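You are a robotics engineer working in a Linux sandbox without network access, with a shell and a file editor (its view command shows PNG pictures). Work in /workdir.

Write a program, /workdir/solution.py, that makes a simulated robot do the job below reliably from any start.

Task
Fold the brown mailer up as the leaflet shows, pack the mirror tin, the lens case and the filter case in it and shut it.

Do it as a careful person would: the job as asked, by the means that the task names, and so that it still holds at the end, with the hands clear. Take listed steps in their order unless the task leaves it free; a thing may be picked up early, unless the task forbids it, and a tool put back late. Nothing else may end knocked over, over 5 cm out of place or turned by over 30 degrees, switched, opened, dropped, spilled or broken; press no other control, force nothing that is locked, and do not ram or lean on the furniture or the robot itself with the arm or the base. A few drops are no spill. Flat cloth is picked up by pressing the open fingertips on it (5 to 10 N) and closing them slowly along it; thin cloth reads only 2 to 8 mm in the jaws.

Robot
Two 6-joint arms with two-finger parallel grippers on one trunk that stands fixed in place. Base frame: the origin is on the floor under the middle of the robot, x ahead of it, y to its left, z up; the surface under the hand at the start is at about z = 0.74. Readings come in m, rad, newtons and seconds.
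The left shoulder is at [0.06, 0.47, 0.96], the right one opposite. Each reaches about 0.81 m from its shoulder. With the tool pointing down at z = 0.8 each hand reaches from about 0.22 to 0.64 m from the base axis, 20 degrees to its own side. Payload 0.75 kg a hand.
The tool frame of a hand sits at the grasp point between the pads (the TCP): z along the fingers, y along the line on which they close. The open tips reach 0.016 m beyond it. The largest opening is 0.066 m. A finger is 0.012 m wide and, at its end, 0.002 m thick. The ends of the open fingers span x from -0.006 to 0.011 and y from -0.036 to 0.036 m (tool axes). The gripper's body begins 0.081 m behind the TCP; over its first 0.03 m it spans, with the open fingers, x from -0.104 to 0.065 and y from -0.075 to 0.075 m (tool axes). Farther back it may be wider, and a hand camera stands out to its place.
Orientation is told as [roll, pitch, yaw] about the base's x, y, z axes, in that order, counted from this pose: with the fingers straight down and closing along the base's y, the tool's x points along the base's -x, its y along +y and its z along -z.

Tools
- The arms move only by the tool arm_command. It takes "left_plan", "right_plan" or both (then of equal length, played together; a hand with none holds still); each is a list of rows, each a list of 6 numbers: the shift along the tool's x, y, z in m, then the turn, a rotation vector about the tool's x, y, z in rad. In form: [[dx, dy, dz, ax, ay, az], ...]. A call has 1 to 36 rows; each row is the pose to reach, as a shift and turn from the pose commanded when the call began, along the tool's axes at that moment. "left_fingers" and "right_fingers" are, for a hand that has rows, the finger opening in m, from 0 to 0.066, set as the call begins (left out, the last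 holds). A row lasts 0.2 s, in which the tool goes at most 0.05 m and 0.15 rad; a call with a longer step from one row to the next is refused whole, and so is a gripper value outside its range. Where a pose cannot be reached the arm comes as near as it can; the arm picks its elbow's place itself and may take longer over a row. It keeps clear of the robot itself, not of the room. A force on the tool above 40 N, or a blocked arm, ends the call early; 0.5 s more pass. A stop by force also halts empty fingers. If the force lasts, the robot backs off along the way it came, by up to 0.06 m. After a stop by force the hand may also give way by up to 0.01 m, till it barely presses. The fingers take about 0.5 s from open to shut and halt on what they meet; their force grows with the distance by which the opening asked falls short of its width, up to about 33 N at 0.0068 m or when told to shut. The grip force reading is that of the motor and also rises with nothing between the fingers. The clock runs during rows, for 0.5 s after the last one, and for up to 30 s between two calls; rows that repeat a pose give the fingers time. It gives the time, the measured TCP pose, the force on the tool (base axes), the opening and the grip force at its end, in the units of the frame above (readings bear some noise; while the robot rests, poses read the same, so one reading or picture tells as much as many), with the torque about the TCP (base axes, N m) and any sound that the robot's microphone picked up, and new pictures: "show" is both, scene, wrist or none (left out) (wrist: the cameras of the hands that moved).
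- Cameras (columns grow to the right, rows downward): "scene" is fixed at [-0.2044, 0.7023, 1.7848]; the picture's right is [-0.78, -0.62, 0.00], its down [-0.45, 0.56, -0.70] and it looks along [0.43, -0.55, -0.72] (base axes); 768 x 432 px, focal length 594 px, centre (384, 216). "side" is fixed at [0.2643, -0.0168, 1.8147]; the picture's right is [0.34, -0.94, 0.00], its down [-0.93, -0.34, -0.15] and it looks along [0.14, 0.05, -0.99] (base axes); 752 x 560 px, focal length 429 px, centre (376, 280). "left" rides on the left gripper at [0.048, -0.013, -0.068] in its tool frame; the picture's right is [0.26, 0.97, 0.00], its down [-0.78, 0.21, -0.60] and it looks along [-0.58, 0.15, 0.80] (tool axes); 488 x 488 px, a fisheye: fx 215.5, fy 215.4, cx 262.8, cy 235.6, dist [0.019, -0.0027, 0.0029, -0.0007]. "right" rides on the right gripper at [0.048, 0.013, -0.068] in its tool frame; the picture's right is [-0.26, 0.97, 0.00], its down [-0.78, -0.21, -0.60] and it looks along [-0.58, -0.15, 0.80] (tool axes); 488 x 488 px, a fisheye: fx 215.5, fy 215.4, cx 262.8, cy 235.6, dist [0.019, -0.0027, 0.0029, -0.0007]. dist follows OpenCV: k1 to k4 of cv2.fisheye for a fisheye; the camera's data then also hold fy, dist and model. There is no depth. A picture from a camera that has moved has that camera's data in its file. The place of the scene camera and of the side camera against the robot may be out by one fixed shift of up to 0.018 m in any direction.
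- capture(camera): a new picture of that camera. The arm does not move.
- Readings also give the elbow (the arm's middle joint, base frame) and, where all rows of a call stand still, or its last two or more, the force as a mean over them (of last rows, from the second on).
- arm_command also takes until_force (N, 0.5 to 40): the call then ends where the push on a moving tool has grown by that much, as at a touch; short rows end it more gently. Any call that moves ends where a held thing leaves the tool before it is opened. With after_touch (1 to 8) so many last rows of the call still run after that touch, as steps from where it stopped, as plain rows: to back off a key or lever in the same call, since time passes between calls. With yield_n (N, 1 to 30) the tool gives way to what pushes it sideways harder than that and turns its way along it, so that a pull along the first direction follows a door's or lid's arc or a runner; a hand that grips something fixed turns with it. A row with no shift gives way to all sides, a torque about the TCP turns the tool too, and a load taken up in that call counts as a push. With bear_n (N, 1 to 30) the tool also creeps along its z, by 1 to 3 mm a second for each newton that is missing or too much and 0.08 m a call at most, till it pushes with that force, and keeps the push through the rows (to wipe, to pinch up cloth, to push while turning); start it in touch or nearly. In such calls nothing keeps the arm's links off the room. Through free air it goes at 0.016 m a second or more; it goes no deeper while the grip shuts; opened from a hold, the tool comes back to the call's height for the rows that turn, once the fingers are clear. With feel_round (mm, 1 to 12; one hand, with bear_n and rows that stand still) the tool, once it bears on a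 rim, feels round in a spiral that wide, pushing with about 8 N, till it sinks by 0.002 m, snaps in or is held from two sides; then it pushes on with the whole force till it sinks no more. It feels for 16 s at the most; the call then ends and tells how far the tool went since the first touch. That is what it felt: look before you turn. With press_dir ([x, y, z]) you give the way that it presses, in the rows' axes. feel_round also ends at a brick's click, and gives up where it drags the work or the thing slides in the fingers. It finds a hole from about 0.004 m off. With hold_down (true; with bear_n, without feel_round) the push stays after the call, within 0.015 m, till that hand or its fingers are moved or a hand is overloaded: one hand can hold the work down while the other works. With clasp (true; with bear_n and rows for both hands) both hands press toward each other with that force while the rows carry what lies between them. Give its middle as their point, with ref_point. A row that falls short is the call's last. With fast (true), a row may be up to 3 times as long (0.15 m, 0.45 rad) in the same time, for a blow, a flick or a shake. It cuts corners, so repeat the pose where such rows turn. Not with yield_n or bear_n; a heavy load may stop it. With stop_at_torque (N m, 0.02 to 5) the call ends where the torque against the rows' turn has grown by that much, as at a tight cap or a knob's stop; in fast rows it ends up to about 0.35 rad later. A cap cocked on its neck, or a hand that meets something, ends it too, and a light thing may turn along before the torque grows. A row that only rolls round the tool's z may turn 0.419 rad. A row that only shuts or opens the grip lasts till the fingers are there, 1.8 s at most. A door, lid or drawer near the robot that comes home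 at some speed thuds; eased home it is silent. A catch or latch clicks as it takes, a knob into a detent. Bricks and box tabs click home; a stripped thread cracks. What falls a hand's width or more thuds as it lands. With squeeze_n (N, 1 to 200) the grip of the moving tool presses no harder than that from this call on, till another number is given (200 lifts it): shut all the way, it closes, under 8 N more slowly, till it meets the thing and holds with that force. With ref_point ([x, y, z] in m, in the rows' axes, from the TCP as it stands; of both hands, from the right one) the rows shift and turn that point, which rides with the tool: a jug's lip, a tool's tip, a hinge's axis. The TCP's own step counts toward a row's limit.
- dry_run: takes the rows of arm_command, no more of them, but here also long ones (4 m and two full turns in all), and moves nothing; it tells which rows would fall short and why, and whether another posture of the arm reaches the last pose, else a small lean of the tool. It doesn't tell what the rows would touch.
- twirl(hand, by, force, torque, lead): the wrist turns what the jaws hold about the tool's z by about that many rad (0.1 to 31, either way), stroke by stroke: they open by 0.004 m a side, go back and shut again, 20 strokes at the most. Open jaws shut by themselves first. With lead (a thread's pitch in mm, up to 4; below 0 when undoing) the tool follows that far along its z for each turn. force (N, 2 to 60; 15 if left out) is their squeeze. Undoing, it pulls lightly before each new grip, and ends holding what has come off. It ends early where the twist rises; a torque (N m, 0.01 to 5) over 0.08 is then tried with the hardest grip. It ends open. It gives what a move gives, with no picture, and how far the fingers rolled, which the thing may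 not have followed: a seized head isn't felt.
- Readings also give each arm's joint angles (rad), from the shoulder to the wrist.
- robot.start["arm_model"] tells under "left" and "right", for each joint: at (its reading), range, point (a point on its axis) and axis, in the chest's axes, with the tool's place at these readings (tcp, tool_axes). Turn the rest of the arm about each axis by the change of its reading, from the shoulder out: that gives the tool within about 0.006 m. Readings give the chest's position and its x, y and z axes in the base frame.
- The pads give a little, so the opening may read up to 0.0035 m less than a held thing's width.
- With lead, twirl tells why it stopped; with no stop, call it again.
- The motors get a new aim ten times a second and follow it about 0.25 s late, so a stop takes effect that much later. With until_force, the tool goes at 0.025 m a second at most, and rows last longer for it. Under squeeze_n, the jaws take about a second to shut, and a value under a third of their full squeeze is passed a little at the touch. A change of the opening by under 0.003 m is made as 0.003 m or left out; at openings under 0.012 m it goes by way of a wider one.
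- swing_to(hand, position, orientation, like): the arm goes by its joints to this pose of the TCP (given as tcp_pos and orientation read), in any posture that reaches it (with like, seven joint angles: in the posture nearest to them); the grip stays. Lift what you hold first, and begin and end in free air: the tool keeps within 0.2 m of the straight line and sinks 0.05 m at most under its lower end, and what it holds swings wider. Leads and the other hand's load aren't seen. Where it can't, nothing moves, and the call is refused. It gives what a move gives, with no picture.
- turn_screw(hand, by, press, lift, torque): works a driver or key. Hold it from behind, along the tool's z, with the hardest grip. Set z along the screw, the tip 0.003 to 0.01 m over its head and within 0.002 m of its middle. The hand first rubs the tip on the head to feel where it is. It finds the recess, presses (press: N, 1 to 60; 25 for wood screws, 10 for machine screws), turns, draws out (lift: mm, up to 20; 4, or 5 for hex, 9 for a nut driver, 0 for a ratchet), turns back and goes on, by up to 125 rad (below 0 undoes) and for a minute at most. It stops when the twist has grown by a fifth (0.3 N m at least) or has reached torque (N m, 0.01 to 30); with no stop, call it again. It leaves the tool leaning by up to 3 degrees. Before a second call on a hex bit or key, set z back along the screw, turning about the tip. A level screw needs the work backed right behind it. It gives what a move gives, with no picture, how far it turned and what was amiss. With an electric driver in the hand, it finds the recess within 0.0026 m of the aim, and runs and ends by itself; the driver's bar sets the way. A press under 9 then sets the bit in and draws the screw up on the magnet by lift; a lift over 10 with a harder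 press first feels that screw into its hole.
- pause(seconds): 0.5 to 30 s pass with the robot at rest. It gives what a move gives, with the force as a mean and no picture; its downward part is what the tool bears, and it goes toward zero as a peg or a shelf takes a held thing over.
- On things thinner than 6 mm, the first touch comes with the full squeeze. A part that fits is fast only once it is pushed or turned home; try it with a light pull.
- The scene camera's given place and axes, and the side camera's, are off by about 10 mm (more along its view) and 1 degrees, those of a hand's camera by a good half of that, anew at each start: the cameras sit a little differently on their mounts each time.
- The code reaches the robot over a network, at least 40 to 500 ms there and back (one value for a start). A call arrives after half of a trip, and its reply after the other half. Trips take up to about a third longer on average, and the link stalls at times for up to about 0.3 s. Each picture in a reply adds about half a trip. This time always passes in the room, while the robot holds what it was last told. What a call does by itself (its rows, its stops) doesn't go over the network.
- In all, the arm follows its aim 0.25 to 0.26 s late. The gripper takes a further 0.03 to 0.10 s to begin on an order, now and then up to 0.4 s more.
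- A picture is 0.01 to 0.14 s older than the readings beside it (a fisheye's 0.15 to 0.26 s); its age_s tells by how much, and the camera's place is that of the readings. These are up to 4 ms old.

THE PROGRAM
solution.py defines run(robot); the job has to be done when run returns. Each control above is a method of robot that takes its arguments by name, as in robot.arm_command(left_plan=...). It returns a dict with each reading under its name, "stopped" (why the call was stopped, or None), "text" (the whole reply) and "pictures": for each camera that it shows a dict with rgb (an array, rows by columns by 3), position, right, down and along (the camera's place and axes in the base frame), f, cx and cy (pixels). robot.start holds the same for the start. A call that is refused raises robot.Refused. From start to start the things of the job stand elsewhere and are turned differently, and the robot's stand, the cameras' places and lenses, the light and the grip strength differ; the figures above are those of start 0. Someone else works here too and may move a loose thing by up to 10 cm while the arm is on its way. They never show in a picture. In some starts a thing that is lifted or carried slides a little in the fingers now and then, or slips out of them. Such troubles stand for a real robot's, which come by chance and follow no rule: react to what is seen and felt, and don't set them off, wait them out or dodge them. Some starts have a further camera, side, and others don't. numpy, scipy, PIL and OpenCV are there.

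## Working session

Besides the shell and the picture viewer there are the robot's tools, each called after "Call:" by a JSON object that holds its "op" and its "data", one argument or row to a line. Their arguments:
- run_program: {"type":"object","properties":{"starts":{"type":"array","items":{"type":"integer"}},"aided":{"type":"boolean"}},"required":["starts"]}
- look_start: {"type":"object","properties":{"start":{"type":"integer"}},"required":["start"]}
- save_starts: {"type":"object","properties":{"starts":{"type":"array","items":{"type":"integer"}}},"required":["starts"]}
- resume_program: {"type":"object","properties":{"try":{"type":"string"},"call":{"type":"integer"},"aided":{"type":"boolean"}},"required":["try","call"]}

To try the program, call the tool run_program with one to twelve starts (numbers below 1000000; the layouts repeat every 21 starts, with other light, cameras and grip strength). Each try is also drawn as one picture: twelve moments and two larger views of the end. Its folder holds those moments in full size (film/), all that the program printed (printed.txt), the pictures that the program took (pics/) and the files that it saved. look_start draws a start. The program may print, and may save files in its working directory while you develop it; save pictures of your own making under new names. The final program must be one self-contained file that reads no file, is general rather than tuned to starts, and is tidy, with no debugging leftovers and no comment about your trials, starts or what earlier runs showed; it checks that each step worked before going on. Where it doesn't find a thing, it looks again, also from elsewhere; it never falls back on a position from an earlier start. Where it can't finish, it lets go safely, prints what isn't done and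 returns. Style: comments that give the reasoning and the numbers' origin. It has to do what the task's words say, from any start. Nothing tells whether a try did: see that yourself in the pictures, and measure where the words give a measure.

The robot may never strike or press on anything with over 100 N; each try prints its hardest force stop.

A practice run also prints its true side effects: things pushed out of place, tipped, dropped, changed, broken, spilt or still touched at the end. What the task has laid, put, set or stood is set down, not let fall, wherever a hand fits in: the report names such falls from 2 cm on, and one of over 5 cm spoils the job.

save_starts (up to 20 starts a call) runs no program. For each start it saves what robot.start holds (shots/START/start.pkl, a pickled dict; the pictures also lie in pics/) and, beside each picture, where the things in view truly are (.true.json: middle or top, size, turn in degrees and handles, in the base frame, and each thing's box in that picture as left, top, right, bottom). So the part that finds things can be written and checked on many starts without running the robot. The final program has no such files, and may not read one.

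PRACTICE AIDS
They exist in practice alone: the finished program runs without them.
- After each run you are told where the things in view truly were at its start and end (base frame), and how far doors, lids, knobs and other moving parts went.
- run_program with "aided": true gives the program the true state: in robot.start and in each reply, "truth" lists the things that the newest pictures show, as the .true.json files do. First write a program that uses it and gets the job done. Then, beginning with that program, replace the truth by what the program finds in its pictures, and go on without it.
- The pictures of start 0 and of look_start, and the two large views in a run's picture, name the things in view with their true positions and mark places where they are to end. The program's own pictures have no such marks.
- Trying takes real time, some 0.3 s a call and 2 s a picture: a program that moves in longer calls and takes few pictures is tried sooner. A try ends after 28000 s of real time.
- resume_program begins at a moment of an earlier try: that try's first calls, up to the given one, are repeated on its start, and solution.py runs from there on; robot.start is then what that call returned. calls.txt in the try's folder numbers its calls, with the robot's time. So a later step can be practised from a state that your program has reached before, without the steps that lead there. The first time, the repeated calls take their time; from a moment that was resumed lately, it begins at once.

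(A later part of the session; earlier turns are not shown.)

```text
truly, parts that move: brown mailer left lid wing turns from 90 (shut) to 0 (open) degrees: 0 at the start, 0 to 172 on the way, 93.9 at the end; brown mailer tuck flap turns from 90 (shut) to 0 (open) degrees: -0 at the start, -0 to 106.9 on the way, 88 at the end; brown mailer lid turns from 90 (shut) to 0 (open) degrees: -0 at the start, -30.5 to 91.5 on the way, 91.5 at the end; brown mailer left back ear turns from 90 (shut) to 0 (open) degrees: 0 at the start, -11.7 to 172 on the way, 89.4 at the end; brown mailer back wall turns from 90 (shut) to 0 (open) degrees: -0 at the start, -0 to 91.3 on the way, 91.2 at the end; brown mailer right inner wall turns from 90 (shut) to 0 (open) degrees: -0 at the start, -0 to 108.7 on the way, 84.4 at the end; brown mailer right lid wing turns from 90 (shut) to 0 (open) degrees: 0 at the start, -19.4 to 172 on the way, 94.5 at the end; brown mailer right wall top turns from 90 (shut) to 0 (open) degrees: -0 at the start, -0.1 to 99.4 on the way, 94.8 at the end
A step was broken off: the mirror tin is not in the fingers.
left [] 1374.5

start 26: the program ran to its end; ended at 1215 s after 558 calls; force stops 1, the hardest at 40 N; side effects: none; picture: runs/069_start26/film.png
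truly, at the start (base frame, m): brown mailer middle [0.396, 0.126, 0.741], turned -126.0 degrees; mirror tin middle [0.315, 0.36, 0.748], turned -167.0 degrees; brown mailer inside top [0.399, 0.124, 0.743], turned -126.0 degrees; lens case middle [0.395, 0.385, 0.748], turned 46.0 degrees; filter case middle [0.401, -0.162, 0.748], turned 40.0 degrees; brown mailer right back ear middle [0.394, -0.011, 0.741], turned to 0.0 degrees (shut 90.0, open 0.0); brown mailer right wall top middle [0.305, 0.001, 0.741], turned to -0.0 degrees (shut 90.0, open 0.0); brown mailer right outer wall middle [0.324, 0.027, 0.741], turned to -0.0 degrees (shut 90.0, open 0.0); brown mailer right inner wall middle [0.286, -0.024, 0.741], turned to 0.0 degrees (shut 90.0, open 0.0); brown mailer right lid wing middle [0.464, -0.051, 0.741], turned to 0.0 degrees (shut 90.0, open 0.0); brown mailer right front ear middle [0.266, 0.082, 0.741], turned to -0.0 degrees (shut 90.0, open 0.0); brown mailer back wall middle [0.461, 0.079, 0.741], turned to -0.0 degrees (shut 90.0, open 0.0); brown mailer lid middle [0.525, 0.033, 0.741], turned to -0.0 degrees (shut 90.0, open 0.0); brown mailer front wall middle [0.331, 0.173, 0.741], turned to 0.0 degrees (shut 90.0, open 0.0); brown mailer tuck flap middle [0.586, -0.012, 0.741], turned to -0.0 degrees (shut 90.0, open 0.0); brown mailer left back ear middle [0.526, 0.171, 0.741], turned to 0.0 degrees (shut 90.0, open 0.0)
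truly, at the end (base frame, m): brown mailer left wall top middle [0.418, 0.09, 0.799], turned to 92.3 degrees (shut 90.0, open 0.0); brown mailer right wall top middle [0.401, -0.09, 0.8], turned to 86.5 degrees (shut 90.0, open 0.0); brown mailer left outer wall middle [0.418, 0.093, 0.771], turned to 89.5 degrees (shut 90.0, open 0.0); brown mailer left lid wing middle [0.418, 0.08, 0.776], turned to 94.2 degrees (shut 90.0, open 0.0); brown mailer left inner wall middle [0.417, 0.086, 0.771], turned to 87.0 degrees (shut 90.0, open 0.0); brown mailer right outer wall middle [0.4, -0.093, 0.771], turned to 89.5 degrees (shut 90.0, open 0.0); brown mailer right inner wall middle [0.401, -0.086, 0.772], turned to 92.7 degrees (shut 90.0, open 0.0); brown mailer right lid wing middle [0.403, -0.08, 0.776], turned to 94.1 degrees (shut 90.0, open 0.0); brown mailer lid middle [0.409, 0.0, 0.797], turned to 91.5 degrees (shut 90.0, open 0.0); brown mailer front wall middle [0.357, 0.005, 0.77], turned to 89.3 degrees (shut 90.0, open 0.0); brown mailer back wall middle [0.46, -0.005, 0.771], turned to 91.2 degrees (shut 90.0, open 0.0); acetone dropper middle [0.315, -0.502, 0.785], turned -90.0 degrees; lens tissue pack middle [0.405, -0.523, 0.771], turned -90.0 degrees; leaflet middle [0.792, 0.185, 0.873], turned -91.0 degrees; lens brush middle [0.315, -0.564, 0.786], turned -90.0 degrees
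truly, parts that move: brown mailer right back ear turns from 90 (shut) to 0 (open) degrees: 0 at the start, -13 to 172 on the way, 89.5 at the end; brown mailer right wall top turns from 90 (shut) to 0 (open) degrees: -0 at the start, -0.1 to 98.9 on the way, 86.5 at the end; brown mailer right outer wall turns from 90 (shut) to 0 (open) degrees: -0 at the start, -0.2 to 90.5 on the way, 89.5 at the end; brown mailer right inner wall turns from 90 (shut) to 0 (open) degrees: 0 at the start, 0 to 109.3 on the way, 92.7 at the end; brown mailer right lid wing turns from 90 (shut) to 0 (open) degrees: 0 at the start, -16.4 to 172 on the way, 94.1 at the end; brown mailer right front ear turns from 90 (shut) to 0 (open) degrees: -0 at the start, -39.6 to 172 on the way, 89.4 at the end; brown mailer back wall turns from 90 (shut) to 0 (open) degrees: -0 at the start, -0 to 91.3 on the way, 91.2 at the end; brown mailer lid turns from 90 (shut) to 0 (open) degrees: -0 at the start, -23.7 to 91.5 on the way, 91.5 at the end
A step was broken off: a hand met too much force.
left [] 1213.7

start 30: the program ran to its end; ended at 1169 s after 541 calls; force stops 0; side effects: none; picture: runs/069_start30/film.png
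truly, at the start (base frame, m): brown mailer middle [0.367, 0.065, 0.741], turned -97.0 degrees; mirror tin middle [0.365, 0.356, 0.748], turned 42.0 degrees; brown mailer inside top [0.371, 0.064, 0.743], turned -97.0 degrees; lens case middle [0.554, 0.258, 0.748], turned -77.0 degrees; filter case middle [0.257, -0.204, 0.748], turned 59.0 degrees; brown mailer right outer wall middle [0.352, -0.057, 0.741], turned to -0.0 degrees (shut 90.0, open 0.0); brown mailer right wall top middle [0.349, -0.089, 0.741], turned to -0.0 degrees (shut 90.0, open 0.0); brown mailer right inner wall middle [0.345, -0.12, 0.741], turned to -0.0 degrees (shut 90.0, open 0.0); brown mailer right front ear middle [0.275, -0.037, 0.741], turned to -0.0 degrees (shut 90.0, open 0.0); brown mailer right back ear middle [0.432, -0.056, 0.741], turned to 0.0 degrees (shut 90.0, open 0.0); brown mailer front wall middle [0.287, 0.074, 0.741], turned to 0.0 degrees (shut 90.0, open 0.0); brown mailer back wall middle [0.447, 0.055, 0.741], turned to -0.0 degrees (shut 90.0, open 0.0); brown mailer left inner wall middle [0.389, 0.25, 0.741], turned to -0.0 degrees (shut 90.0, open 0.0); brown mailer left wall top middle [0.385, 0.219, 0.741], turned to -0.0 degrees (shut 90.0, open 0.0); brown mailer right lid wing middle [0.513, -0.056, 0.741], turned to 0.0 degrees (shut 90.0, open 0.0); brown mailer left outer wall middle [0.381, 0.186, 0.741], turned to -0.0 degrees (shut 90.0, open 0.0)
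truly, at the end (base frame, m): brown mailer right wall top middle [0.396, -0.087, 0.799], turned to 94.8 degrees (shut 90.0, open 0.0); brown mailer left wall top middle [0.392, 0.093, 0.799], turned to 92.4 degrees (shut 90.0, open 0.0); brown mailer right outer wall middle [0.396, -0.09, 0.771], turned to 89.5 degrees (shut 90.0, open 0.0); brown mailer left outer wall middle [0.392, 0.097, 0.771], turned to 89.5 degrees (shut 90.0, open 0.0); brown mailer right lid wing middle [0.397, -0.077, 0.776], turned to 95.1 degrees (shut 90.0, open 0.0); brown mailer right inner wall middle [0.396, -0.083, 0.771], turned to 84.4 degrees (shut 90.0, open 0.0); brown mailer left lid wing middle [0.394, 0.084, 0.776], turned to 94.0 degrees (shut 90.0, open 0.0); brown mailer left inner wall middle [0.392, 0.089, 0.771], turned to 86.9 degrees (shut 90.0, open 0.0); brown mailer lid middle [0.395, 0.003, 0.797], turned to 91.5 degrees (shut 90.0, open 0.0); brown mailer back wall middle [0.445, 0.004, 0.771], turned to 91.2 degrees (shut 90.0, open 0.0); brown mailer front wall middle [0.342, 0.002, 0.77], turned to 89.3 degrees (shut 90.0, open 0.0); leaflet middle [0.749, 0.094, 0.873], turned -93.0 degrees; lens tissue pack middle [0.355, -0.523, 0.771], turned -90.0 degrees; acetone dropper middle [0.265, -0.502, 0.785], turned -90.0 degrees; lens brush middle [0.265, -0.564, 0.786], turned -90.0 degrees
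truly, parts that move: brown mailer right outer wall turns from 90 (shut) to 0 (open) degrees: -0 at the start, -0 to 90.5 on the way, 89.5 at the end; brown mailer right wall top turns from 90 (shut) to 0 (open) degrees: -0 at the start, -0.1 to 99.2 on the way, 94.8 at the end; brown mailer right inner wall turns from 90 (shut) to 0 (open) degrees: -0 at the start, -0 to 110.2 on the way, 84.4 at the end; brown mailer right front ear turns from 90 (shut) to 0 (open) degrees: -0 at the start, -53.4 to 172 on the way, 89.4 at the end; brown mailer right back ear turns from 90 (shut) to 0 (open) degrees: 0 at the start, -11.9 to 172 on the way, 89.5 at the end; brown mailer front wall turns from 90 (shut) to 0 (open) degrees: 0 at the start, 0 to 155.1 on the way, 89.3 at the end; brown mailer back wall turns from 90 (shut) to 0 (open) degrees: -0 at the start, -0 to 91.4 on the way, 91.2 at the end; brown mailer left inner wall turns from 90 (shut) to 0 (open) degrees: -0 at the start, -0 to 110.6 on the way, 86.9 at the end
left [] 1167.8

start 31: the program ran to its end; ended at 1153 s after 527 calls; force stops 0; side effects: none; picture: runs/069_start31/film.png
truly, at the start (base frame, m): brown mailer middle [0.385, -0.022, 0.741], turned -46.0 degrees; mirror tin middle [0.328, 0.214, 0.748], turned 29.0 degrees; brown mailer inside top [0.388, -0.019, 0.743], turned -46.0 degrees; lens case middle [0.337, 0.366, 0.748], turned -14.0 degrees; filter case middle [0.5, -0.262, 0.748], turned 92.0 degrees; brown mailer left lid wing middle [0.428, 0.163, 0.741], turned to 0.0 degrees (shut 90.0, open 0.0); brown mailer left back ear middle [0.363, 0.114, 0.741], turned to 0.0 degrees (shut 90.0, open 0.0); brown mailer left wall top middle [0.277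, 0.089, 0.741], turned to -0.0 degrees (shut 90.0, open 0.0); brown mailer left outer wall middle [0.299, 0.066, 0.741], turned to -0.0 degrees (shut 90.0, open 0.0); brown mailer left inner wall middle [0.255, 0.112, 0.741], turned to -0.0 degrees (shut 90.0, open 0.0); brown mailer lid middle [0.499, 0.089, 0.741], turned to -0.0 degrees (shut 90.0, open 0.0); brown mailer back wall middle [0.443, 0.034, 0.741], turned to -0.0 degrees (shut 90.0, open 0.0); brown mailer tuck flap middle [0.553, 0.141, 0.741], turned to -0.0 degrees (shut 90.0, open 0.0); brown mailer front wall middle [0.327, -0.078, 0.741], turned to 0.0 degrees (shut 90.0, open 0.0); brown mailer right front ear middle [0.406, -0.158, 0.741], turned to -0.0 degrees (shut 90.0, open 0.0); brown mailer left front ear middle [0.25, 0.004, 0.741], turned to -0.0 degrees (shut 90.0, open 0.0)
truly, at the end (base frame, m): brown mailer left wall top middle [0.409, 0.081, 0.799], turned to 92.9 degrees (shut 90.0, open 0.0); brown mailer right wall top middle [0.402, -0.099, 0.799], turned to 94.8 degrees (shut 90.0, open 0.0); brown mailer left outer wall middle [0.409, 0.085, 0.771], turned to 89.5 degrees (shut 90.0, open 0.0); brown mailer right outer wall middle [0.402, -0.102, 0.771], turned to 89.5 degrees (shut 90.0, open 0.0); brown mailer left lid wing middle [0.41, 0.072, 0.776], turned to 93.2 degrees (shut 90.0, open 0.0); brown mailer left inner wall middle [0.409, 0.077, 0.771], turned to 86.4 degrees (shut 90.0, open 0.0); brown mailer right lid wing middle [0.403, -0.09, 0.776], turned to 93.8 degrees (shut 90.0, open 0.0); brown mailer right inner wall middle [0.402, -0.095, 0.771], turned to 84.4 degrees (shut 90.0, open 0.0); brown mailer lid middle [0.406, -0.009, 0.797], turned to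 91.5 degrees (shut 90.0, open 0.0); brown mailer back wall middle [0.456, -0.011, 0.771], turned to 91.2 degrees (shut 90.0, open 0.0); brown mailer tuck flap middle [0.357, -0.007, 0.769], turned to 88.0 degrees (shut 90.0, open 0.0); brown mailer front wall middle [0.354, -0.007, 0.77], turned to 89.3 degrees (shut 90.0, open 0.0); leaflet middle [0.79, 0.024, 0.873], turned -95.0 degrees; acetone dropper middle [0.315, -0.602, 0.785], turned -90.0 degrees
truly, parts that move: brown mailer left lid wing turns from 90 (shut) to 0 (open) degrees: 0 at the start, -1.5 to 172 on the way, 93.2 at the end; brown mailer left back ear turns from 90 (shut) to 0 (open) degrees: 0 at the start, -12 to 172 on the way, 89.5 at the end; brown mailer left wall top turns from 90 (shut) to 0 (open) degrees: -0 at the start, -0.2 to 99.6 on the way, 92.9 at the end; brown mailer left outer wall turns from 90 (shut) to 0 (open) degrees: -0 at the start, -0.2 to 90.5 on the way, 89.5 at the end; brown mailer left inner wall turns from 90 (shut) to 0 (open) degrees: -0 at the start, -0 to 109.6 on the way, 86.4 at the end; brown mailer lid turns from 90 (shut) to 0 (open) degrees: -0 at the start, -28.8 to 91.5 on the way, 91.5 at the end; brown mailer back wall turns from 90 (shut) to 0 (open) degrees: -0 at the start, -0 to 93.1 on the way, 91.2 at the end; brown mailer tuck flap turns from 90 (shut) to 0 (open) degrees: -0 at the start, -0 to 119.6 on the way, 88 at the end
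left [] 1152.2

start 32: the program ran to its end; ended at 1147 s after 509 calls; force stops 0; side effects: none; picture: runs/069_start32/film.png
truly, at the start (base frame, m): brown mailer middle [0.241, 0.065, 0.741], turned -104.0 degrees; mirror tin middle [0.336, 0.46, 0.748], turned -21.0 degrees; brown mailer inside top [0.245, 0.064, 0.743], turned -104.0 degrees; lens case middle [0.431, 0.274, 0.748], turned -173.0 degrees; filter case middle [0.382, -0.246, 0.748], turned -178.0 degrees; brown mailer lid middle [0.396, 0.026, 0.741], turned to -0.0 degrees (shut 90.0, open 0.0); brown mailer back wall middle [0.319, 0.045, 0.741], turned to -0.0 degrees (shut 90.0, open 0.0); brown mailer right lid wing middle [0.37, -0.074, 0.741], turned to 0.0 degrees (shut 90.0, open 0.0); brown mailer right back ear middle [0.29, -0.063, 0.741], turned to 0.0 degrees (shut 90.0, open 0.0); brown mailer tuck flap middle [0.468, 0.007, 0.741], turned to -0.0 degrees (shut 90.0, open 0.0); brown mailer left lid wing middle [0.421, 0.126, 0.741], turned to 0.0 degrees (shut 90.0, open 0.0); brown mailer right outer wall middle [0.211, -0.054, 0.741], turned to -0.0 degrees (shut 90.0, open 0.0); brown mailer left back ear middle [0.345, 0.155, 0.741], turned to 0.0 degrees (shut 90.0, open 0.0); brown mailer right wall top middle [0.203, -0.085, 0.741], turned to -0.0 degrees (shut 90.0, open 0.0); brown mailer right inner wall middle [0.195, -0.116, 0.741], turned to 0.0 degrees (shut 90.0, open 0.0); brown mailer left outer wall middle [0.271, 0.184, 0.741], turned to -0.0 degrees (shut 90.0, open 0.0)
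truly, at the end (base frame, m): brown mailer left wall top middle [0.388, 0.084, 0.799], turned to 91.8 degrees (shut 90.0, open 0.0); brown mailer right wall top middle [0.388, -0.096, 0.799], turned to 94.8 degrees (shut 90.0, open 0.0); brown mailer left outer wall middle [0.388, 0.087, 0.771], turned to 89.5 degrees (shut 90.0, open 0.0); brown mailer right outer wall middle [0.388, -0.1, 0.771], turned to 89.5 degrees (shut 90.0, open 0.0); brown mailer left lid wing middle [0.389, 0.075, 0.776], turned to 92.3 degrees (shut 90.0, open 0.0); brown mailer left inner wall middle [0.388, 0.08, 0.771], turned to 87.5 degrees (shut 90.0, open 0.0); brown mailer right lid wing middle [0.389, -0.087, 0.776], turned to 93.6 degrees (shut 90.0, open 0.0); brown mailer right inner wall middle [0.388, -0.093, 0.771], turned to 84.4 degrees (shut 90.0, open 0.0); brown mailer lid middle [0.388, -0.006, 0.797], turned to 91.5 degrees (shut 90.0, open 0.0); brown mailer back wall middle [0.439, -0.006, 0.771], turned to 91.2 degrees (shut 90.0, open 0.0); brown mailer front wall middle [0.336, -0.006, 0.77], turned to 89.3 degrees (shut 90.0, open 0.0); leaflet middle [0.704, 0.104, 0.873], turned -86.0 degrees; lens tissue pack middle [0.305, -0.573, 0.771], turned -90.0 degrees; acetone dropper middle [0.215, -0.552, 0.785], turned -90.0 degrees
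truly, parts that move: brown mailer lid turns from 90 (shut) to 0 (open) degrees: -0 at the start, -24.6 to 91.5 on the way, 91.5 at the end; brown mailer back wall turns from 90 (shut) to 0 (open) degrees: -0 at the start, -0 to 91.3 on the way, 91.2 at the end; brown mailer right lid wing turns from 90 (shut) to 0 (open) degrees: 0 at the start, -19.5 to 172 on the way, 93.6 at the end; brown mailer right back ear turns from 90 (shut) to 0 (open) degrees: 0 at the start, -24 to 172 on the way, 89.4 at the end; brown mailer tuck flap turns from 90 (shut) to 0 (open) degrees: -0 at the start, -1.3 to 114.7 on the way, 88.1 at the end; brown mailer left lid wing turns from 90 (shut) to 0 (open) degrees: 0 at the start, 0 to 172 on the way, 92.3 at the end; brown mailer right outer wall turns from 90 (shut) to 0 (open) degrees: -0 at the start, -0 to 90.5 on the way, 89.5 at the end; brown mailer left back ear turns from 90 (shut) to 0 (open) degrees: 0 at the start, -24 to 172 on the way, 89.4 at the end
A step was broken off: the filter case is not in the fingers.
left [] 1145.7

start 35: the program ran to its end; ended at 1174 s after 541 calls; force stops 1, the hardest at 40 N; side effects: none; picture: runs/069_start35/film.png
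truly, at the start (base frame, m): brown mailer middle [0.399, 0.007, 0.741], turned 146.0 degrees; mirror tin middle [0.523, 0.163, 0.748], turned -172.0 degrees; brown mailer inside top [0.397, 0.004, 0.743], turned 146.0 degrees; lens case middle [0.298, 0.235, 0.748], turned 153.0 degrees; filter case middle [0.369, -0.279, 0.748], turned 66.0 degrees; brown mailer lid middle [0.31, -0.125, 0.741], turned to -0.0 degrees (shut 90.0, open 0.0); brown mailer right lid wing middle [0.224, -0.067, 0.741], turned to 0.0 degrees (shut 90.0, open 0.0); brown mailer back wall middle [0.354, -0.059, 0.741], turned to -0.0 degrees (shut 90.0, open 0.0); brown mailer right back ear middle [0.262, 0.005, 0.741], turned to 0.0 degrees (shut 90.0, open 0.0); brown mailer tuck flap middle [0.268, -0.187, 0.741], turned to -0.0 degrees (shut 90.0, open 0.0); brown mailer right front ear middle [0.351, 0.136, 0.741], turned to -0.0 degrees (shut 90.0, open 0.0); brown mailer right wall top middle [0.271, 0.094, 0.741], turned to -0.0 degrees (shut 90.0, open 0.0); brown mailer right inner wall middle [0.245, 0.112, 0.741], turned to -0.0 degrees (shut 90.0, open 0.0); brown mailer right outer wall middle [0.298, 0.076, 0.741], turned to -0.0 degrees (shut 90.0, open 0.0); brown mailer left lid wing middle [0.395, -0.183, 0.741], turned to 0.0 degrees (shut 90.0, open 0.0); brown mailer left back ear middle [0.448, -0.121, 0.741], turned to 0.0 degrees (shut 90.0, open 0.0)
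truly, at the end (base frame, m): brown mailer middle [0.395, 0.0, 0.741], turned -93.0 degrees; brown mailer left wall top middle [0.399, 0.09, 0.799], turned to 92.2 degrees (shut 90.0, open 0.0); brown mailer right wall top middle [0.391, -0.09, 0.799], turned to 93.9 degrees (shut 90.0, open 0.0); brown mailer left outer wall middle [0.399, 0.093, 0.771], turned to 89.5 degrees (shut 90.0, open 0.0); brown mailer right outer wall middle [0.391, -0.094, 0.771], turned to 89.5 degrees (shut 90.0, open 0.0); brown mailer left lid wing middle [0.4, 0.08, 0.776], turned to 93.7 degrees (shut 90.0, open 0.0); brown mailer left inner wall middle [0.399, 0.086, 0.771], turned to 87.1 degrees (shut 90.0, open 0.0); brown mailer right lid wing middle [0.392, -0.081, 0.776], turned to 93.5 degrees (shut 90.0, open 0.0); brown mailer right inner wall middle [0.391, -0.087, 0.771], turned to 85.4 degrees (shut 90.0, open 0.0); brown mailer lid middle [0.396, 0.0, 0.797], turned to 91.5 degrees (shut 90.0, open 0.0); brown mailer back wall middle [0.446, -0.003, 0.771], turned to 91.2 degrees (shut 90.0, open 0.0); brown mailer tuck flap middle [0.346, 0.002, 0.769], turned to 88.0 degrees (shut 90.0, open 0.0); brown mailer front wall middle [0.343, 0.002, 0.77], turned to 89.3 degrees (shut 90.0, open 0.0); leaflet middle [0.713, 0.039, 0.873], turned -87.0 degrees
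truly, parts that move: brown mailer lid turns from 90 (shut) to 0 (open) degrees: -0 at the start, -27.6 to 91.5 on the way, 91.5 at the end; brown mailer right lid wing turns from 90 (shut) to 0 (open) degrees: 0 at the start, -20.1 to 172 on the way, 93.5 at the end; brown mailer back wall turns from 90 (shut) to 0 (open) degrees: -0 at the start, -0 to 91.3 on the way, 91.2 at the end; brown mailer right back ear turns from 90 (shut) to 0 (open) degrees: 0 at the start, -10.9 to 172 on the way, 89.4 at the end; brown mailer tuck flap turns from 90 (shut) to 0 (open) degrees: -0 at the start, -0 to 111.8 on the way, 88 at the end; brown mailer right front ear turns from 90 (shut) to 0 (open) degrees: -0 at the start, -43 to 172 on the way, 89.4 at the end; brown mailer right wall top turns from 90 (shut) to 0 (open) degrees: -0 at the start, -0.2 to 98.2 on the way, 93.9 at the end; brown mailer right inner wall turns from 90 (shut) to 0 (open) degrees: -0 at the start, -0 to 108.9 on the way, 85.4 at the end
A step was broken off: a hand met too much force.
left [] 1172.9

start 36: the program ran to its end; ended at 1135 s after 520 calls; force stops 0; side effects: none; picture: runs/069_start36/film.png
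truly, at the start (base frame, m): brown mailer middle [0.404, 0.127, 0.741], turned 158.0 degrees; mirror tin middle [0.568, 0.445, 0.748], turned 21.0 degrees; brown mailer inside top [0.402, 0.123, 0.743], turned 158.0 degrees; lens case middle [0.353, 0.51, 0.748], turned -56.0 degrees; filter case middle [0.455, -0.242, 0.748], turned -30.0 degrees; brown mailer lid middle [0.344, -0.021, 0.741], turned to -0.0 degrees (shut 90.0, open 0.0); brown mailer tuck flap middle [0.316, -0.09, 0.741], turned to -0.0 degrees (shut 90.0, open 0.0); brown mailer back wall middle [0.374, 0.052, 0.741], turned to -0.0 degrees (shut 90.0, open 0.0); brown mailer left lid wing middle [0.439, -0.06, 0.741], turned to 0.0 degrees (shut 90.0, open 0.0); brown mailer right lid wing middle [0.248, 0.018, 0.741], turned to 0.0 degrees (shut 90.0, open 0.0); brown mailer left back ear middle [0.478, 0.012, 0.741], turned to 0.0 degrees (shut 90.0, open 0.0); brown mailer right back ear middle [0.27, 0.096, 0.741], turned to 0.0 degrees (shut 90.0, open 0.0); brown mailer left outer wall middle [0.517, 0.081, 0.741], turned to -0.0 degrees (shut 90.0, open 0.0); brown mailer right outer wall middle [0.29, 0.173, 0.741], turned to -0.0 degrees (shut 90.0, open 0.0); brown mailer left wall top middle [0.547, 0.069, 0.741], turned to -0.0 degrees (shut 90.0, open 0.0); brown mailer right wall top middle [0.26, 0.185, 0.741], turned to -0.0 degrees (shut 90.0, open 0.0)
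truly, at the end (base frame, m): brown mailer right wall top middle [0.39, -0.097, 0.799], turned to 91.6 degrees (shut 90.0, open 0.0); brown mailer left wall top middle [0.399, 0.084, 0.799], turned to 91.8 degrees (shut 90.0, open 0.0); brown mailer right outer wall middle [0.39, -0.1, 0.771], turned to 89.5 degrees (shut 90.0, open 0.0); brown mailer left outer wall middle [0.399, 0.087, 0.771], turned to 89.5 degrees (shut 90.0, open 0.0); brown mailer right lid wing middle [0.392, -0.087, 0.776], turned to 93.8 degrees (shut 90.0, open 0.0); brown mailer right inner wall middle [0.39, -0.093, 0.771], turned to 87.7 degrees (shut 90.0, open 0.0); brown mailer left lid wing middle [0.399, 0.074, 0.776], turned to 94.2 degrees (shut 90.0, open 0.0); brown mailer left inner wall middle [0.398, 0.08, 0.771], turned to 87.5 degrees (shut 90.0, open 0.0); brown mailer lid middle [0.395, -0.006, 0.797], turned to 91.5 degrees (shut 90.0, open 0.0); brown mailer back wall middle [0.445, -0.009, 0.771], turned to 91.2 degrees (shut 90.0, open 0.0); brown mailer front wall middle [0.342, -0.004, 0.77], turned to 89.3 degrees (shut 90.0, open 0.0); lens tissue pack middle [0.355, -0.523, 0.771], turned -90.0 degrees; acetone dropper middle [0.265, -0.502, 0.785], turned -90.0 degrees; leaflet middle [0.761, 0.067, 0.873], turned -94.0 degrees; lens brush middle [0.265, -0.564, 0.786], turned -90.0 degrees
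truly, parts that move: brown mailer lid turns from 90 (shut) to 0 (open) degrees: -0 at the start, -28.2 to 91.5 on the way, 91.5 at the end; brown mailer tuck flap turns from 90 (shut) to 0 (open) degrees: -0 at the start, -0 to 115 on the way, 88.1 at the end; brown mailer back wall turns from 90 (shut) to 0 (open) degrees: -0 at the start, -0 to 91.3 on the way, 91.2 at the end; brown mailer left lid wing turns from 90 (shut) to 0 (open) degrees: 0 at the start, 0 to 172 on the way, 94.2 at the end; brown mailer right lid wing turns from 90 (shut) to 0 (open) degrees: 0 at the start, -20 to 172 on the way, 93.8 at the end; brown mailer left back ear turns from 90 (shut) to 0 (open) degrees: 0 at the start, -11.3 to 172 on the way, 89.5 at the end; brown mailer right back ear turns from 90 (shut) to 0 (open) degrees: 0 at the start, -11.3 to 172 on the way, 89.5 at the end; brown mailer left outer wall turns from 90 (shut) to 0 (open) degrees: -0 at the start, -0.2 to 90.5 on the way, 89.5 at the end
left [] 1134.3

start 40: the program ran to its end; ended at 1233 s after 545 calls; force stops 0; side effects: none; picture: runs/069_start40/film.png
truly, at the start (base frame, m): brown mailer middle [0.462, 0.005, 0.741], turned 107.0 degrees; mirror tin middle [0.295, 0.203, 0.748], turned 44.0 degrees; brown mailer inside top [0.459, 0.004, 0.743], turned 107.0 degrees; lens case middle [0.244, 0.32, 0.748], turned 148.0 degrees; filter case middle [0.329, -0.279, 0.748], turned 117.0 degrees; brown mailer left lid wing middle [0.34, -0.14, 0.741], turned to 0.0 degrees (shut 90.0, open 0.0); brown mailer lid middle [0.31, -0.042, 0.741], turned to -0.0 degrees (shut 90.0, open 0.0); brown mailer back wall middle [0.385, -0.019, 0.741], turned to -0.0 degrees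 (shut 90.0, open 0.0); brown mailer left back ear middle [0.42, -0.126, 0.741], turned to 0.0 degrees (shut 90.0, open 0.0); brown mailer tuck flap middle [0.238, -0.064, 0.741], turned to -0.0 degrees (shut 90.0, open 0.0); brown mailer right inner wall middle [0.408, 0.183, 0.741], turned to -0.0 degrees (shut 90.0, open 0.0); brown mailer right wall top middle [0.417, 0.153, 0.741], turned to -0.0 degrees (shut 90.0, open 0.0); brown mailer right outer wall middle [0.426, 0.122, 0.741], turned to -0.0 degrees (shut 90.0, open 0.0); brown mailer right back ear middle [0.354, 0.089, 0.741], turned to 0.0 degrees (shut 90.0, open 0.0); brown mailer left outer wall middle [0.498, -0.112, 0.741], turned to -0.0 degrees (shut 90.0, open 0.0); brown mailer right lid wing middle [0.279, 0.057, 0.741], turned to 0.0 degrees (shut 90.0, open 0.0)
truly, at the end (base frame, m): brown mailer middle [0.4, -0.002, 0.741], turned -89.0 degrees; brown mailer right wall top middle [0.402, -0.092, 0.799], turned to 94.8 degrees (shut 90.0, open 0.0); brown mailer left wall top middle [0.397, 0.088, 0.799], turned to 92.8 degrees (shut 90.0, open 0.0); brown mailer right outer wall middle [0.402, -0.096, 0.771], turned to 89.5 degrees (shut 90.0, open 0.0); brown mailer left outer wall middle [0.397, 0.091, 0.771], turned to 89.5 degrees (shut 90.0, open 0.0); brown mailer right lid wing middle [0.403, -0.083, 0.776], turned to 93.8 degrees (shut 90.0, open 0.0); brown mailer right inner wall middle [0.402, -0.089, 0.771], turned to 84.4 degrees (shut 90.0, open 0.0); brown mailer left lid wing middle [0.399, 0.078, 0.776], turned to 94.5 degrees (shut 90.0, open 0.0); brown mailer left inner wall middle [0.397, 0.084, 0.771], turned to 86.5 degrees (shut 90.0, open 0.0); brown mailer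 lid middle [0.4, -0.002, 0.797], turned to 91.5 degrees (shut 90.0, open 0.0); brown mailer back wall middle [0.45, -0.001, 0.771], turned to 91.2 degrees (shut 90.0, open 0.0); brown mailer front wall middle [0.348, -0.003, 0.77], turned to 89.3 degrees (shut 90.0, open 0.0); leaflet middle [0.745, 0.119, 0.873], turned -86.0 degrees; lens tissue pack middle [0.355, -0.573, 0.771], turned -90.0 degrees; acetone dropper middle [0.265, -0.552, 0.785], turned -90.0 degrees
truly, parts that move: brown mailer left lid wing turns from 90 (shut) to 0 (open) degrees: 0 at the start, 0 to 172 on the way, 94.5 at the end; brown mailer lid turns from 90 (shut) to 0 (open) degrees: -0 at the start, -23.8 to 91.5 on the way, 91.5 at the end; brown mailer back wall turns from 90 (shut) to 0 (open) degrees: -0 at the start, -0 to 91.3 on the way, 91.2 at the end; brown mailer left back ear turns from 90 (shut) to 0 (open) degrees: 0 at the start, -11.6 to 172 on the way, 89.4 at the end; brown mailer tuck flap turns from 90 (shut) to 0 (open) degrees: -0 at the start, -0 to 117.6 on the way, 88.1 at the end; brown mailer right inner wall turns from 90 (shut) to 0 (open) degrees: -0 at the start, -0 to 109 on the way, 84.4 at the end; brown mailer right wall top turns from 90 (shut) to 0 (open) degrees: -0 at the start, -0.1 to 99.1 on the way, 94.8 at the end; brown mailer right outer wall turns from 90 (shut) to 0 (open) degrees: -0 at the start, -0 to 90.5 on the way, 89.5 at the end
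left [] 1231.4
```

```bash
cd /workdir; ls runs | tail -15; wc -l src/*.py; for s in 22 23 24 26 30 31 32 35 36 40; do echo "== $s"; grep -i -n "inside" runs/069_start$s/log.txt | tail -3; done
```

```text
064_start21
065_start27
066_start21
067_start27
068_start21
069_start22
069_start23
069_start24
069_start26
069_start30
069_start31
069_start32
069_start35
069_start36
069_start40
    69 src/a_head.py
   284 src/b_arm.py
   125 src/c_model.py
    57 src/d_view.py
   284 src/e_fit.py
   126 src/f_move.py
   495 src/g_fold.py
   428 src/h_job.py
    31 src/z_dev.py
     4 src/z_e2.py
    79 src/z_exp1.py
  1982 total
== 22
45:  inside {'lens': [27.0, 20.0], 'mirr': [-45.0, 18.0]} [('lens', 26.0, 18.0, 11.0, 90), ('mirr', -47.0, 17.0, 11.0, 117)]
47:  inside {'lens': [47.0, 21.0], 'mirr': [-47.0, 18.0]} [('lens', 47.0, 19.0, 11.0, 91), ('mirr', -47.0, 17.0, 11.0, 117)]
50:  inside {'lens': [47.0, 19.0], 'filt': [1.0, -2.0], 'mirr': [-47.0, 18.0]} [('lens', 47.0, 19.0, 11.0, 91), ('filt', 0.0, -3.0, 11.0, 92), ('mirr', -47.0, 17.0, 11.0, 117)]
== 23
44:  inside {'lens': [24.0, 16.0], 'mirr': [-44.0, 13.0]} [('lens', 25.0, 14.0, 11.0, -91), ('mirr', -45.0, 13.0, 11.0, -154)]
46:  inside {'lens': [47.0, 16.0], 'mirr': [-45.0, 13.0]} [('lens', 46.0, 14.0, 11.0, -90), ('mirr', -47.0, 14.0, 11.0, -154)]
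49:  inside {'lens': [49.0, 16.0], 'filt': [1.0, 1.0], 'mirr': [-47.0, 13.0]} [('lens', 50.0, 14.0, 11.0, -90), ('filt', 2.0, -0.0, 11.0, -89), ('mirr', -46.0, 14.0, 11.0, -154)]
== 24
53:  inside {'lens': [24.0, 16.0], 'mirr': [-46.0, 16.0]} [('lens', 25.0, 14.0, 11.0, 179), ('mirr', -46.0, 14.0, 11.0, -171)]
55:  inside {'lens': [45.0, 16.0], 'mirr': [-47.0, 16.0]} [('lens', 44.0, 16.0, 11.0, -179), ('mirr', -47.0, 15.0, 11.0, -171)]
58:  inside {'lens': [45.0, 16.0], 'filt': [1.0, -2.0], 'mirr': [-47.0, 16.0]} [('lens', 44.0, 16.0, 11.0, -179), ('filt', 0.0, -3.0, 11.0, -91), ('mirr', -47.0, 15.0, 11.0, -171)]
== 26
48:  inside {'lens': [24.0, 15.0], 'mirr': [-48.0, 15.0]} [('lens', 22.0, 15.0, 11.0, 0), ('mirr', -48.0, 15.0, 11.0, 134)]
50:  inside {'lens': [48.0, 14.0], 'mirr': [-48.0, 15.0]} [('lens', 46.0, 14.0, 11.0, 0), ('mirr', -49.0, 15.0, 11.0, 134)]
53:  inside {'lens': [47.0, 14.0], 'filt': [3.0, -2.0], 'mirr': [-48.0, 15.0]} [('lens', 46.0, 14.0, 11.0, 0), ('filt', 2.0, -3.0, 11.0, -91), ('mirr', -49.0, 15.0, 11.0, 134)]
== 30
44:  inside {'lens': [24.0, 17.0], 'mirr': [-44.0, 14.0]} [('lens', 23.0, 17.0, 11.0, -180), ('mirr', -46.0, 14.0, 11.0, -32)]
46:  inside {'lens': [47.0, 15.0], 'mirr': [-45.0, 12.0]} [('lens', 47.0, 17.0, 11.0, -180), ('mirr', -46.0, 14.0, 11.0, -33)]
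49:  inside {'lens': [47.0, 15.0], 'filt': [3.0, 0.0], 'mirr': [-45.0, 12.0]} [('lens', 47.0, 17.0, 11.0, -180), ('filt', 2.0, -0.0, 11.0, -90), ('mirr', -46.0, 13.0, 11.0, -32)]
== 31
43:  inside {'lens': [22.0, 17.0], 'mirr': [-46.0, 13.0]} [('lens', 22.0, 16.0, 11.0, -89), ('mirr', -47.0, 12.0, 11.0, -17)]
45:  inside {'lens': [43.0, 16.0], 'mirr': [-47.0, 12.0]} [('lens', 43.0, 15.0, 11.0, -89), ('mirr', -48.0, 12.0, 11.0, -17)]
48:  inside {'lens': [43.0, 15.0], 'filt': [-1.0, -2.0], 'mirr': [-47.0, 13.0]} [('lens', 43.0, 15.0, 11.0, -89), ('filt', -1.0, -3.0, 11.0, -90), ('mirr', -48.0, 12.0, 11.0, -17)]
== 32
45:  inside {'lens': [21.0, 18.0], 'mirr': [-47.0, 16.0]} [('lens', 21.0, 17.0, 11.0, 90), ('mirr', -47.0, 16.0, 11.0, -112)]
47:  inside {'lens': [46.0, 18.0], 'mirr': [-55.0, 16.0]} [('lens', 45.0, 17.0, 11.0, 91), ('mirr', -55.0, 15.0, 11.0, -113)]
50:  inside {'lens': [45.0, 18.0], 'filt': [-3.0, 1.0], 'mirr': [-53.0, 16.0]} [('lens', 45.0, 17.0, 11.0, 91), ('filt', -4.0, 1.0, 11.0, 90), ('mirr', -55.0, 15.0, 11.0, -113)]
== 35
50:  inside {'lens': [25.0, 18.0], 'mirr': [-47.0, 18.0]} [('lens', 23.0, 17.0, 11.0, 90), ('mirr', -48.0, 17.0, 11.0, 128)]
52:  inside {'lens': [46.0, 19.0], 'mirr': [-46.0, 19.0]} [('lens', 45.0, 17.0, 11.0, 90), ('mirr', -48.0, 18.0, 11.0, 128)]
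55:  inside {'lens': [46.0, 18.0], 'filt': [-0.0, -2.0], 'mirr': [-46.0, 18.0]} [('lens', 44.0, 17.0, 11.0, 90), ('filt', -0.0, -2.0, 11.0, -90), ('mirr', -48.0, 18.0, 11.0, 128)]
== 36
43:  inside {'lens': [22.0, 18.0], 'mirr': [-48.0, 14.0]} [('lens', 21.0, 18.0, 11.0, -180), ('mirr', -47.0, 13.0, 11.0, -40)]
45:  inside {'lens': [46.0, 19.0], 'mirr': [-48.0, 13.0]} [('lens', 43.0, 19.0, 11.0, -180), ('mirr', -47.0, 13.0, 11.0, -40)]
48:  inside {'lens': [46.0, 19.0], 'filt': [1.0, -2.0], 'mirr': [-48.0, 12.0]} [('lens', 43.0, 19.0, 11.0, -180), ('filt', 1.0, -3.0, 11.0, -88), ('mirr', -47.0, 13.0, 11.0, -40)]
== 40
49:  inside {'lens': [26.0, 24.0], 'mirr': [-46.0, 19.0]} [('lens', 26.0, 23.0, 11.0, 90), ('mirr', -47.0, 17.0, 11.0, -1)]
51:  inside {'lens': [46.0, 23.0], 'mirr': [-46.0, 19.0]} [('lens', 45.0, 22.0, 11.0, 91), ('mirr', -47.0, 17.0, 11.0, -1)]
54:  inside {'lens': [49.0, 23.0], 'filt': [4.0, 1.0], 'mirr': [-47.0, 19.0]} [('lens', 46.0, 22.0, 11.0, 90), ('filt', 3.0, -1.0, 11.0, -91), ('mirr', -47.0, 17.0, 11.0, -1)]
```

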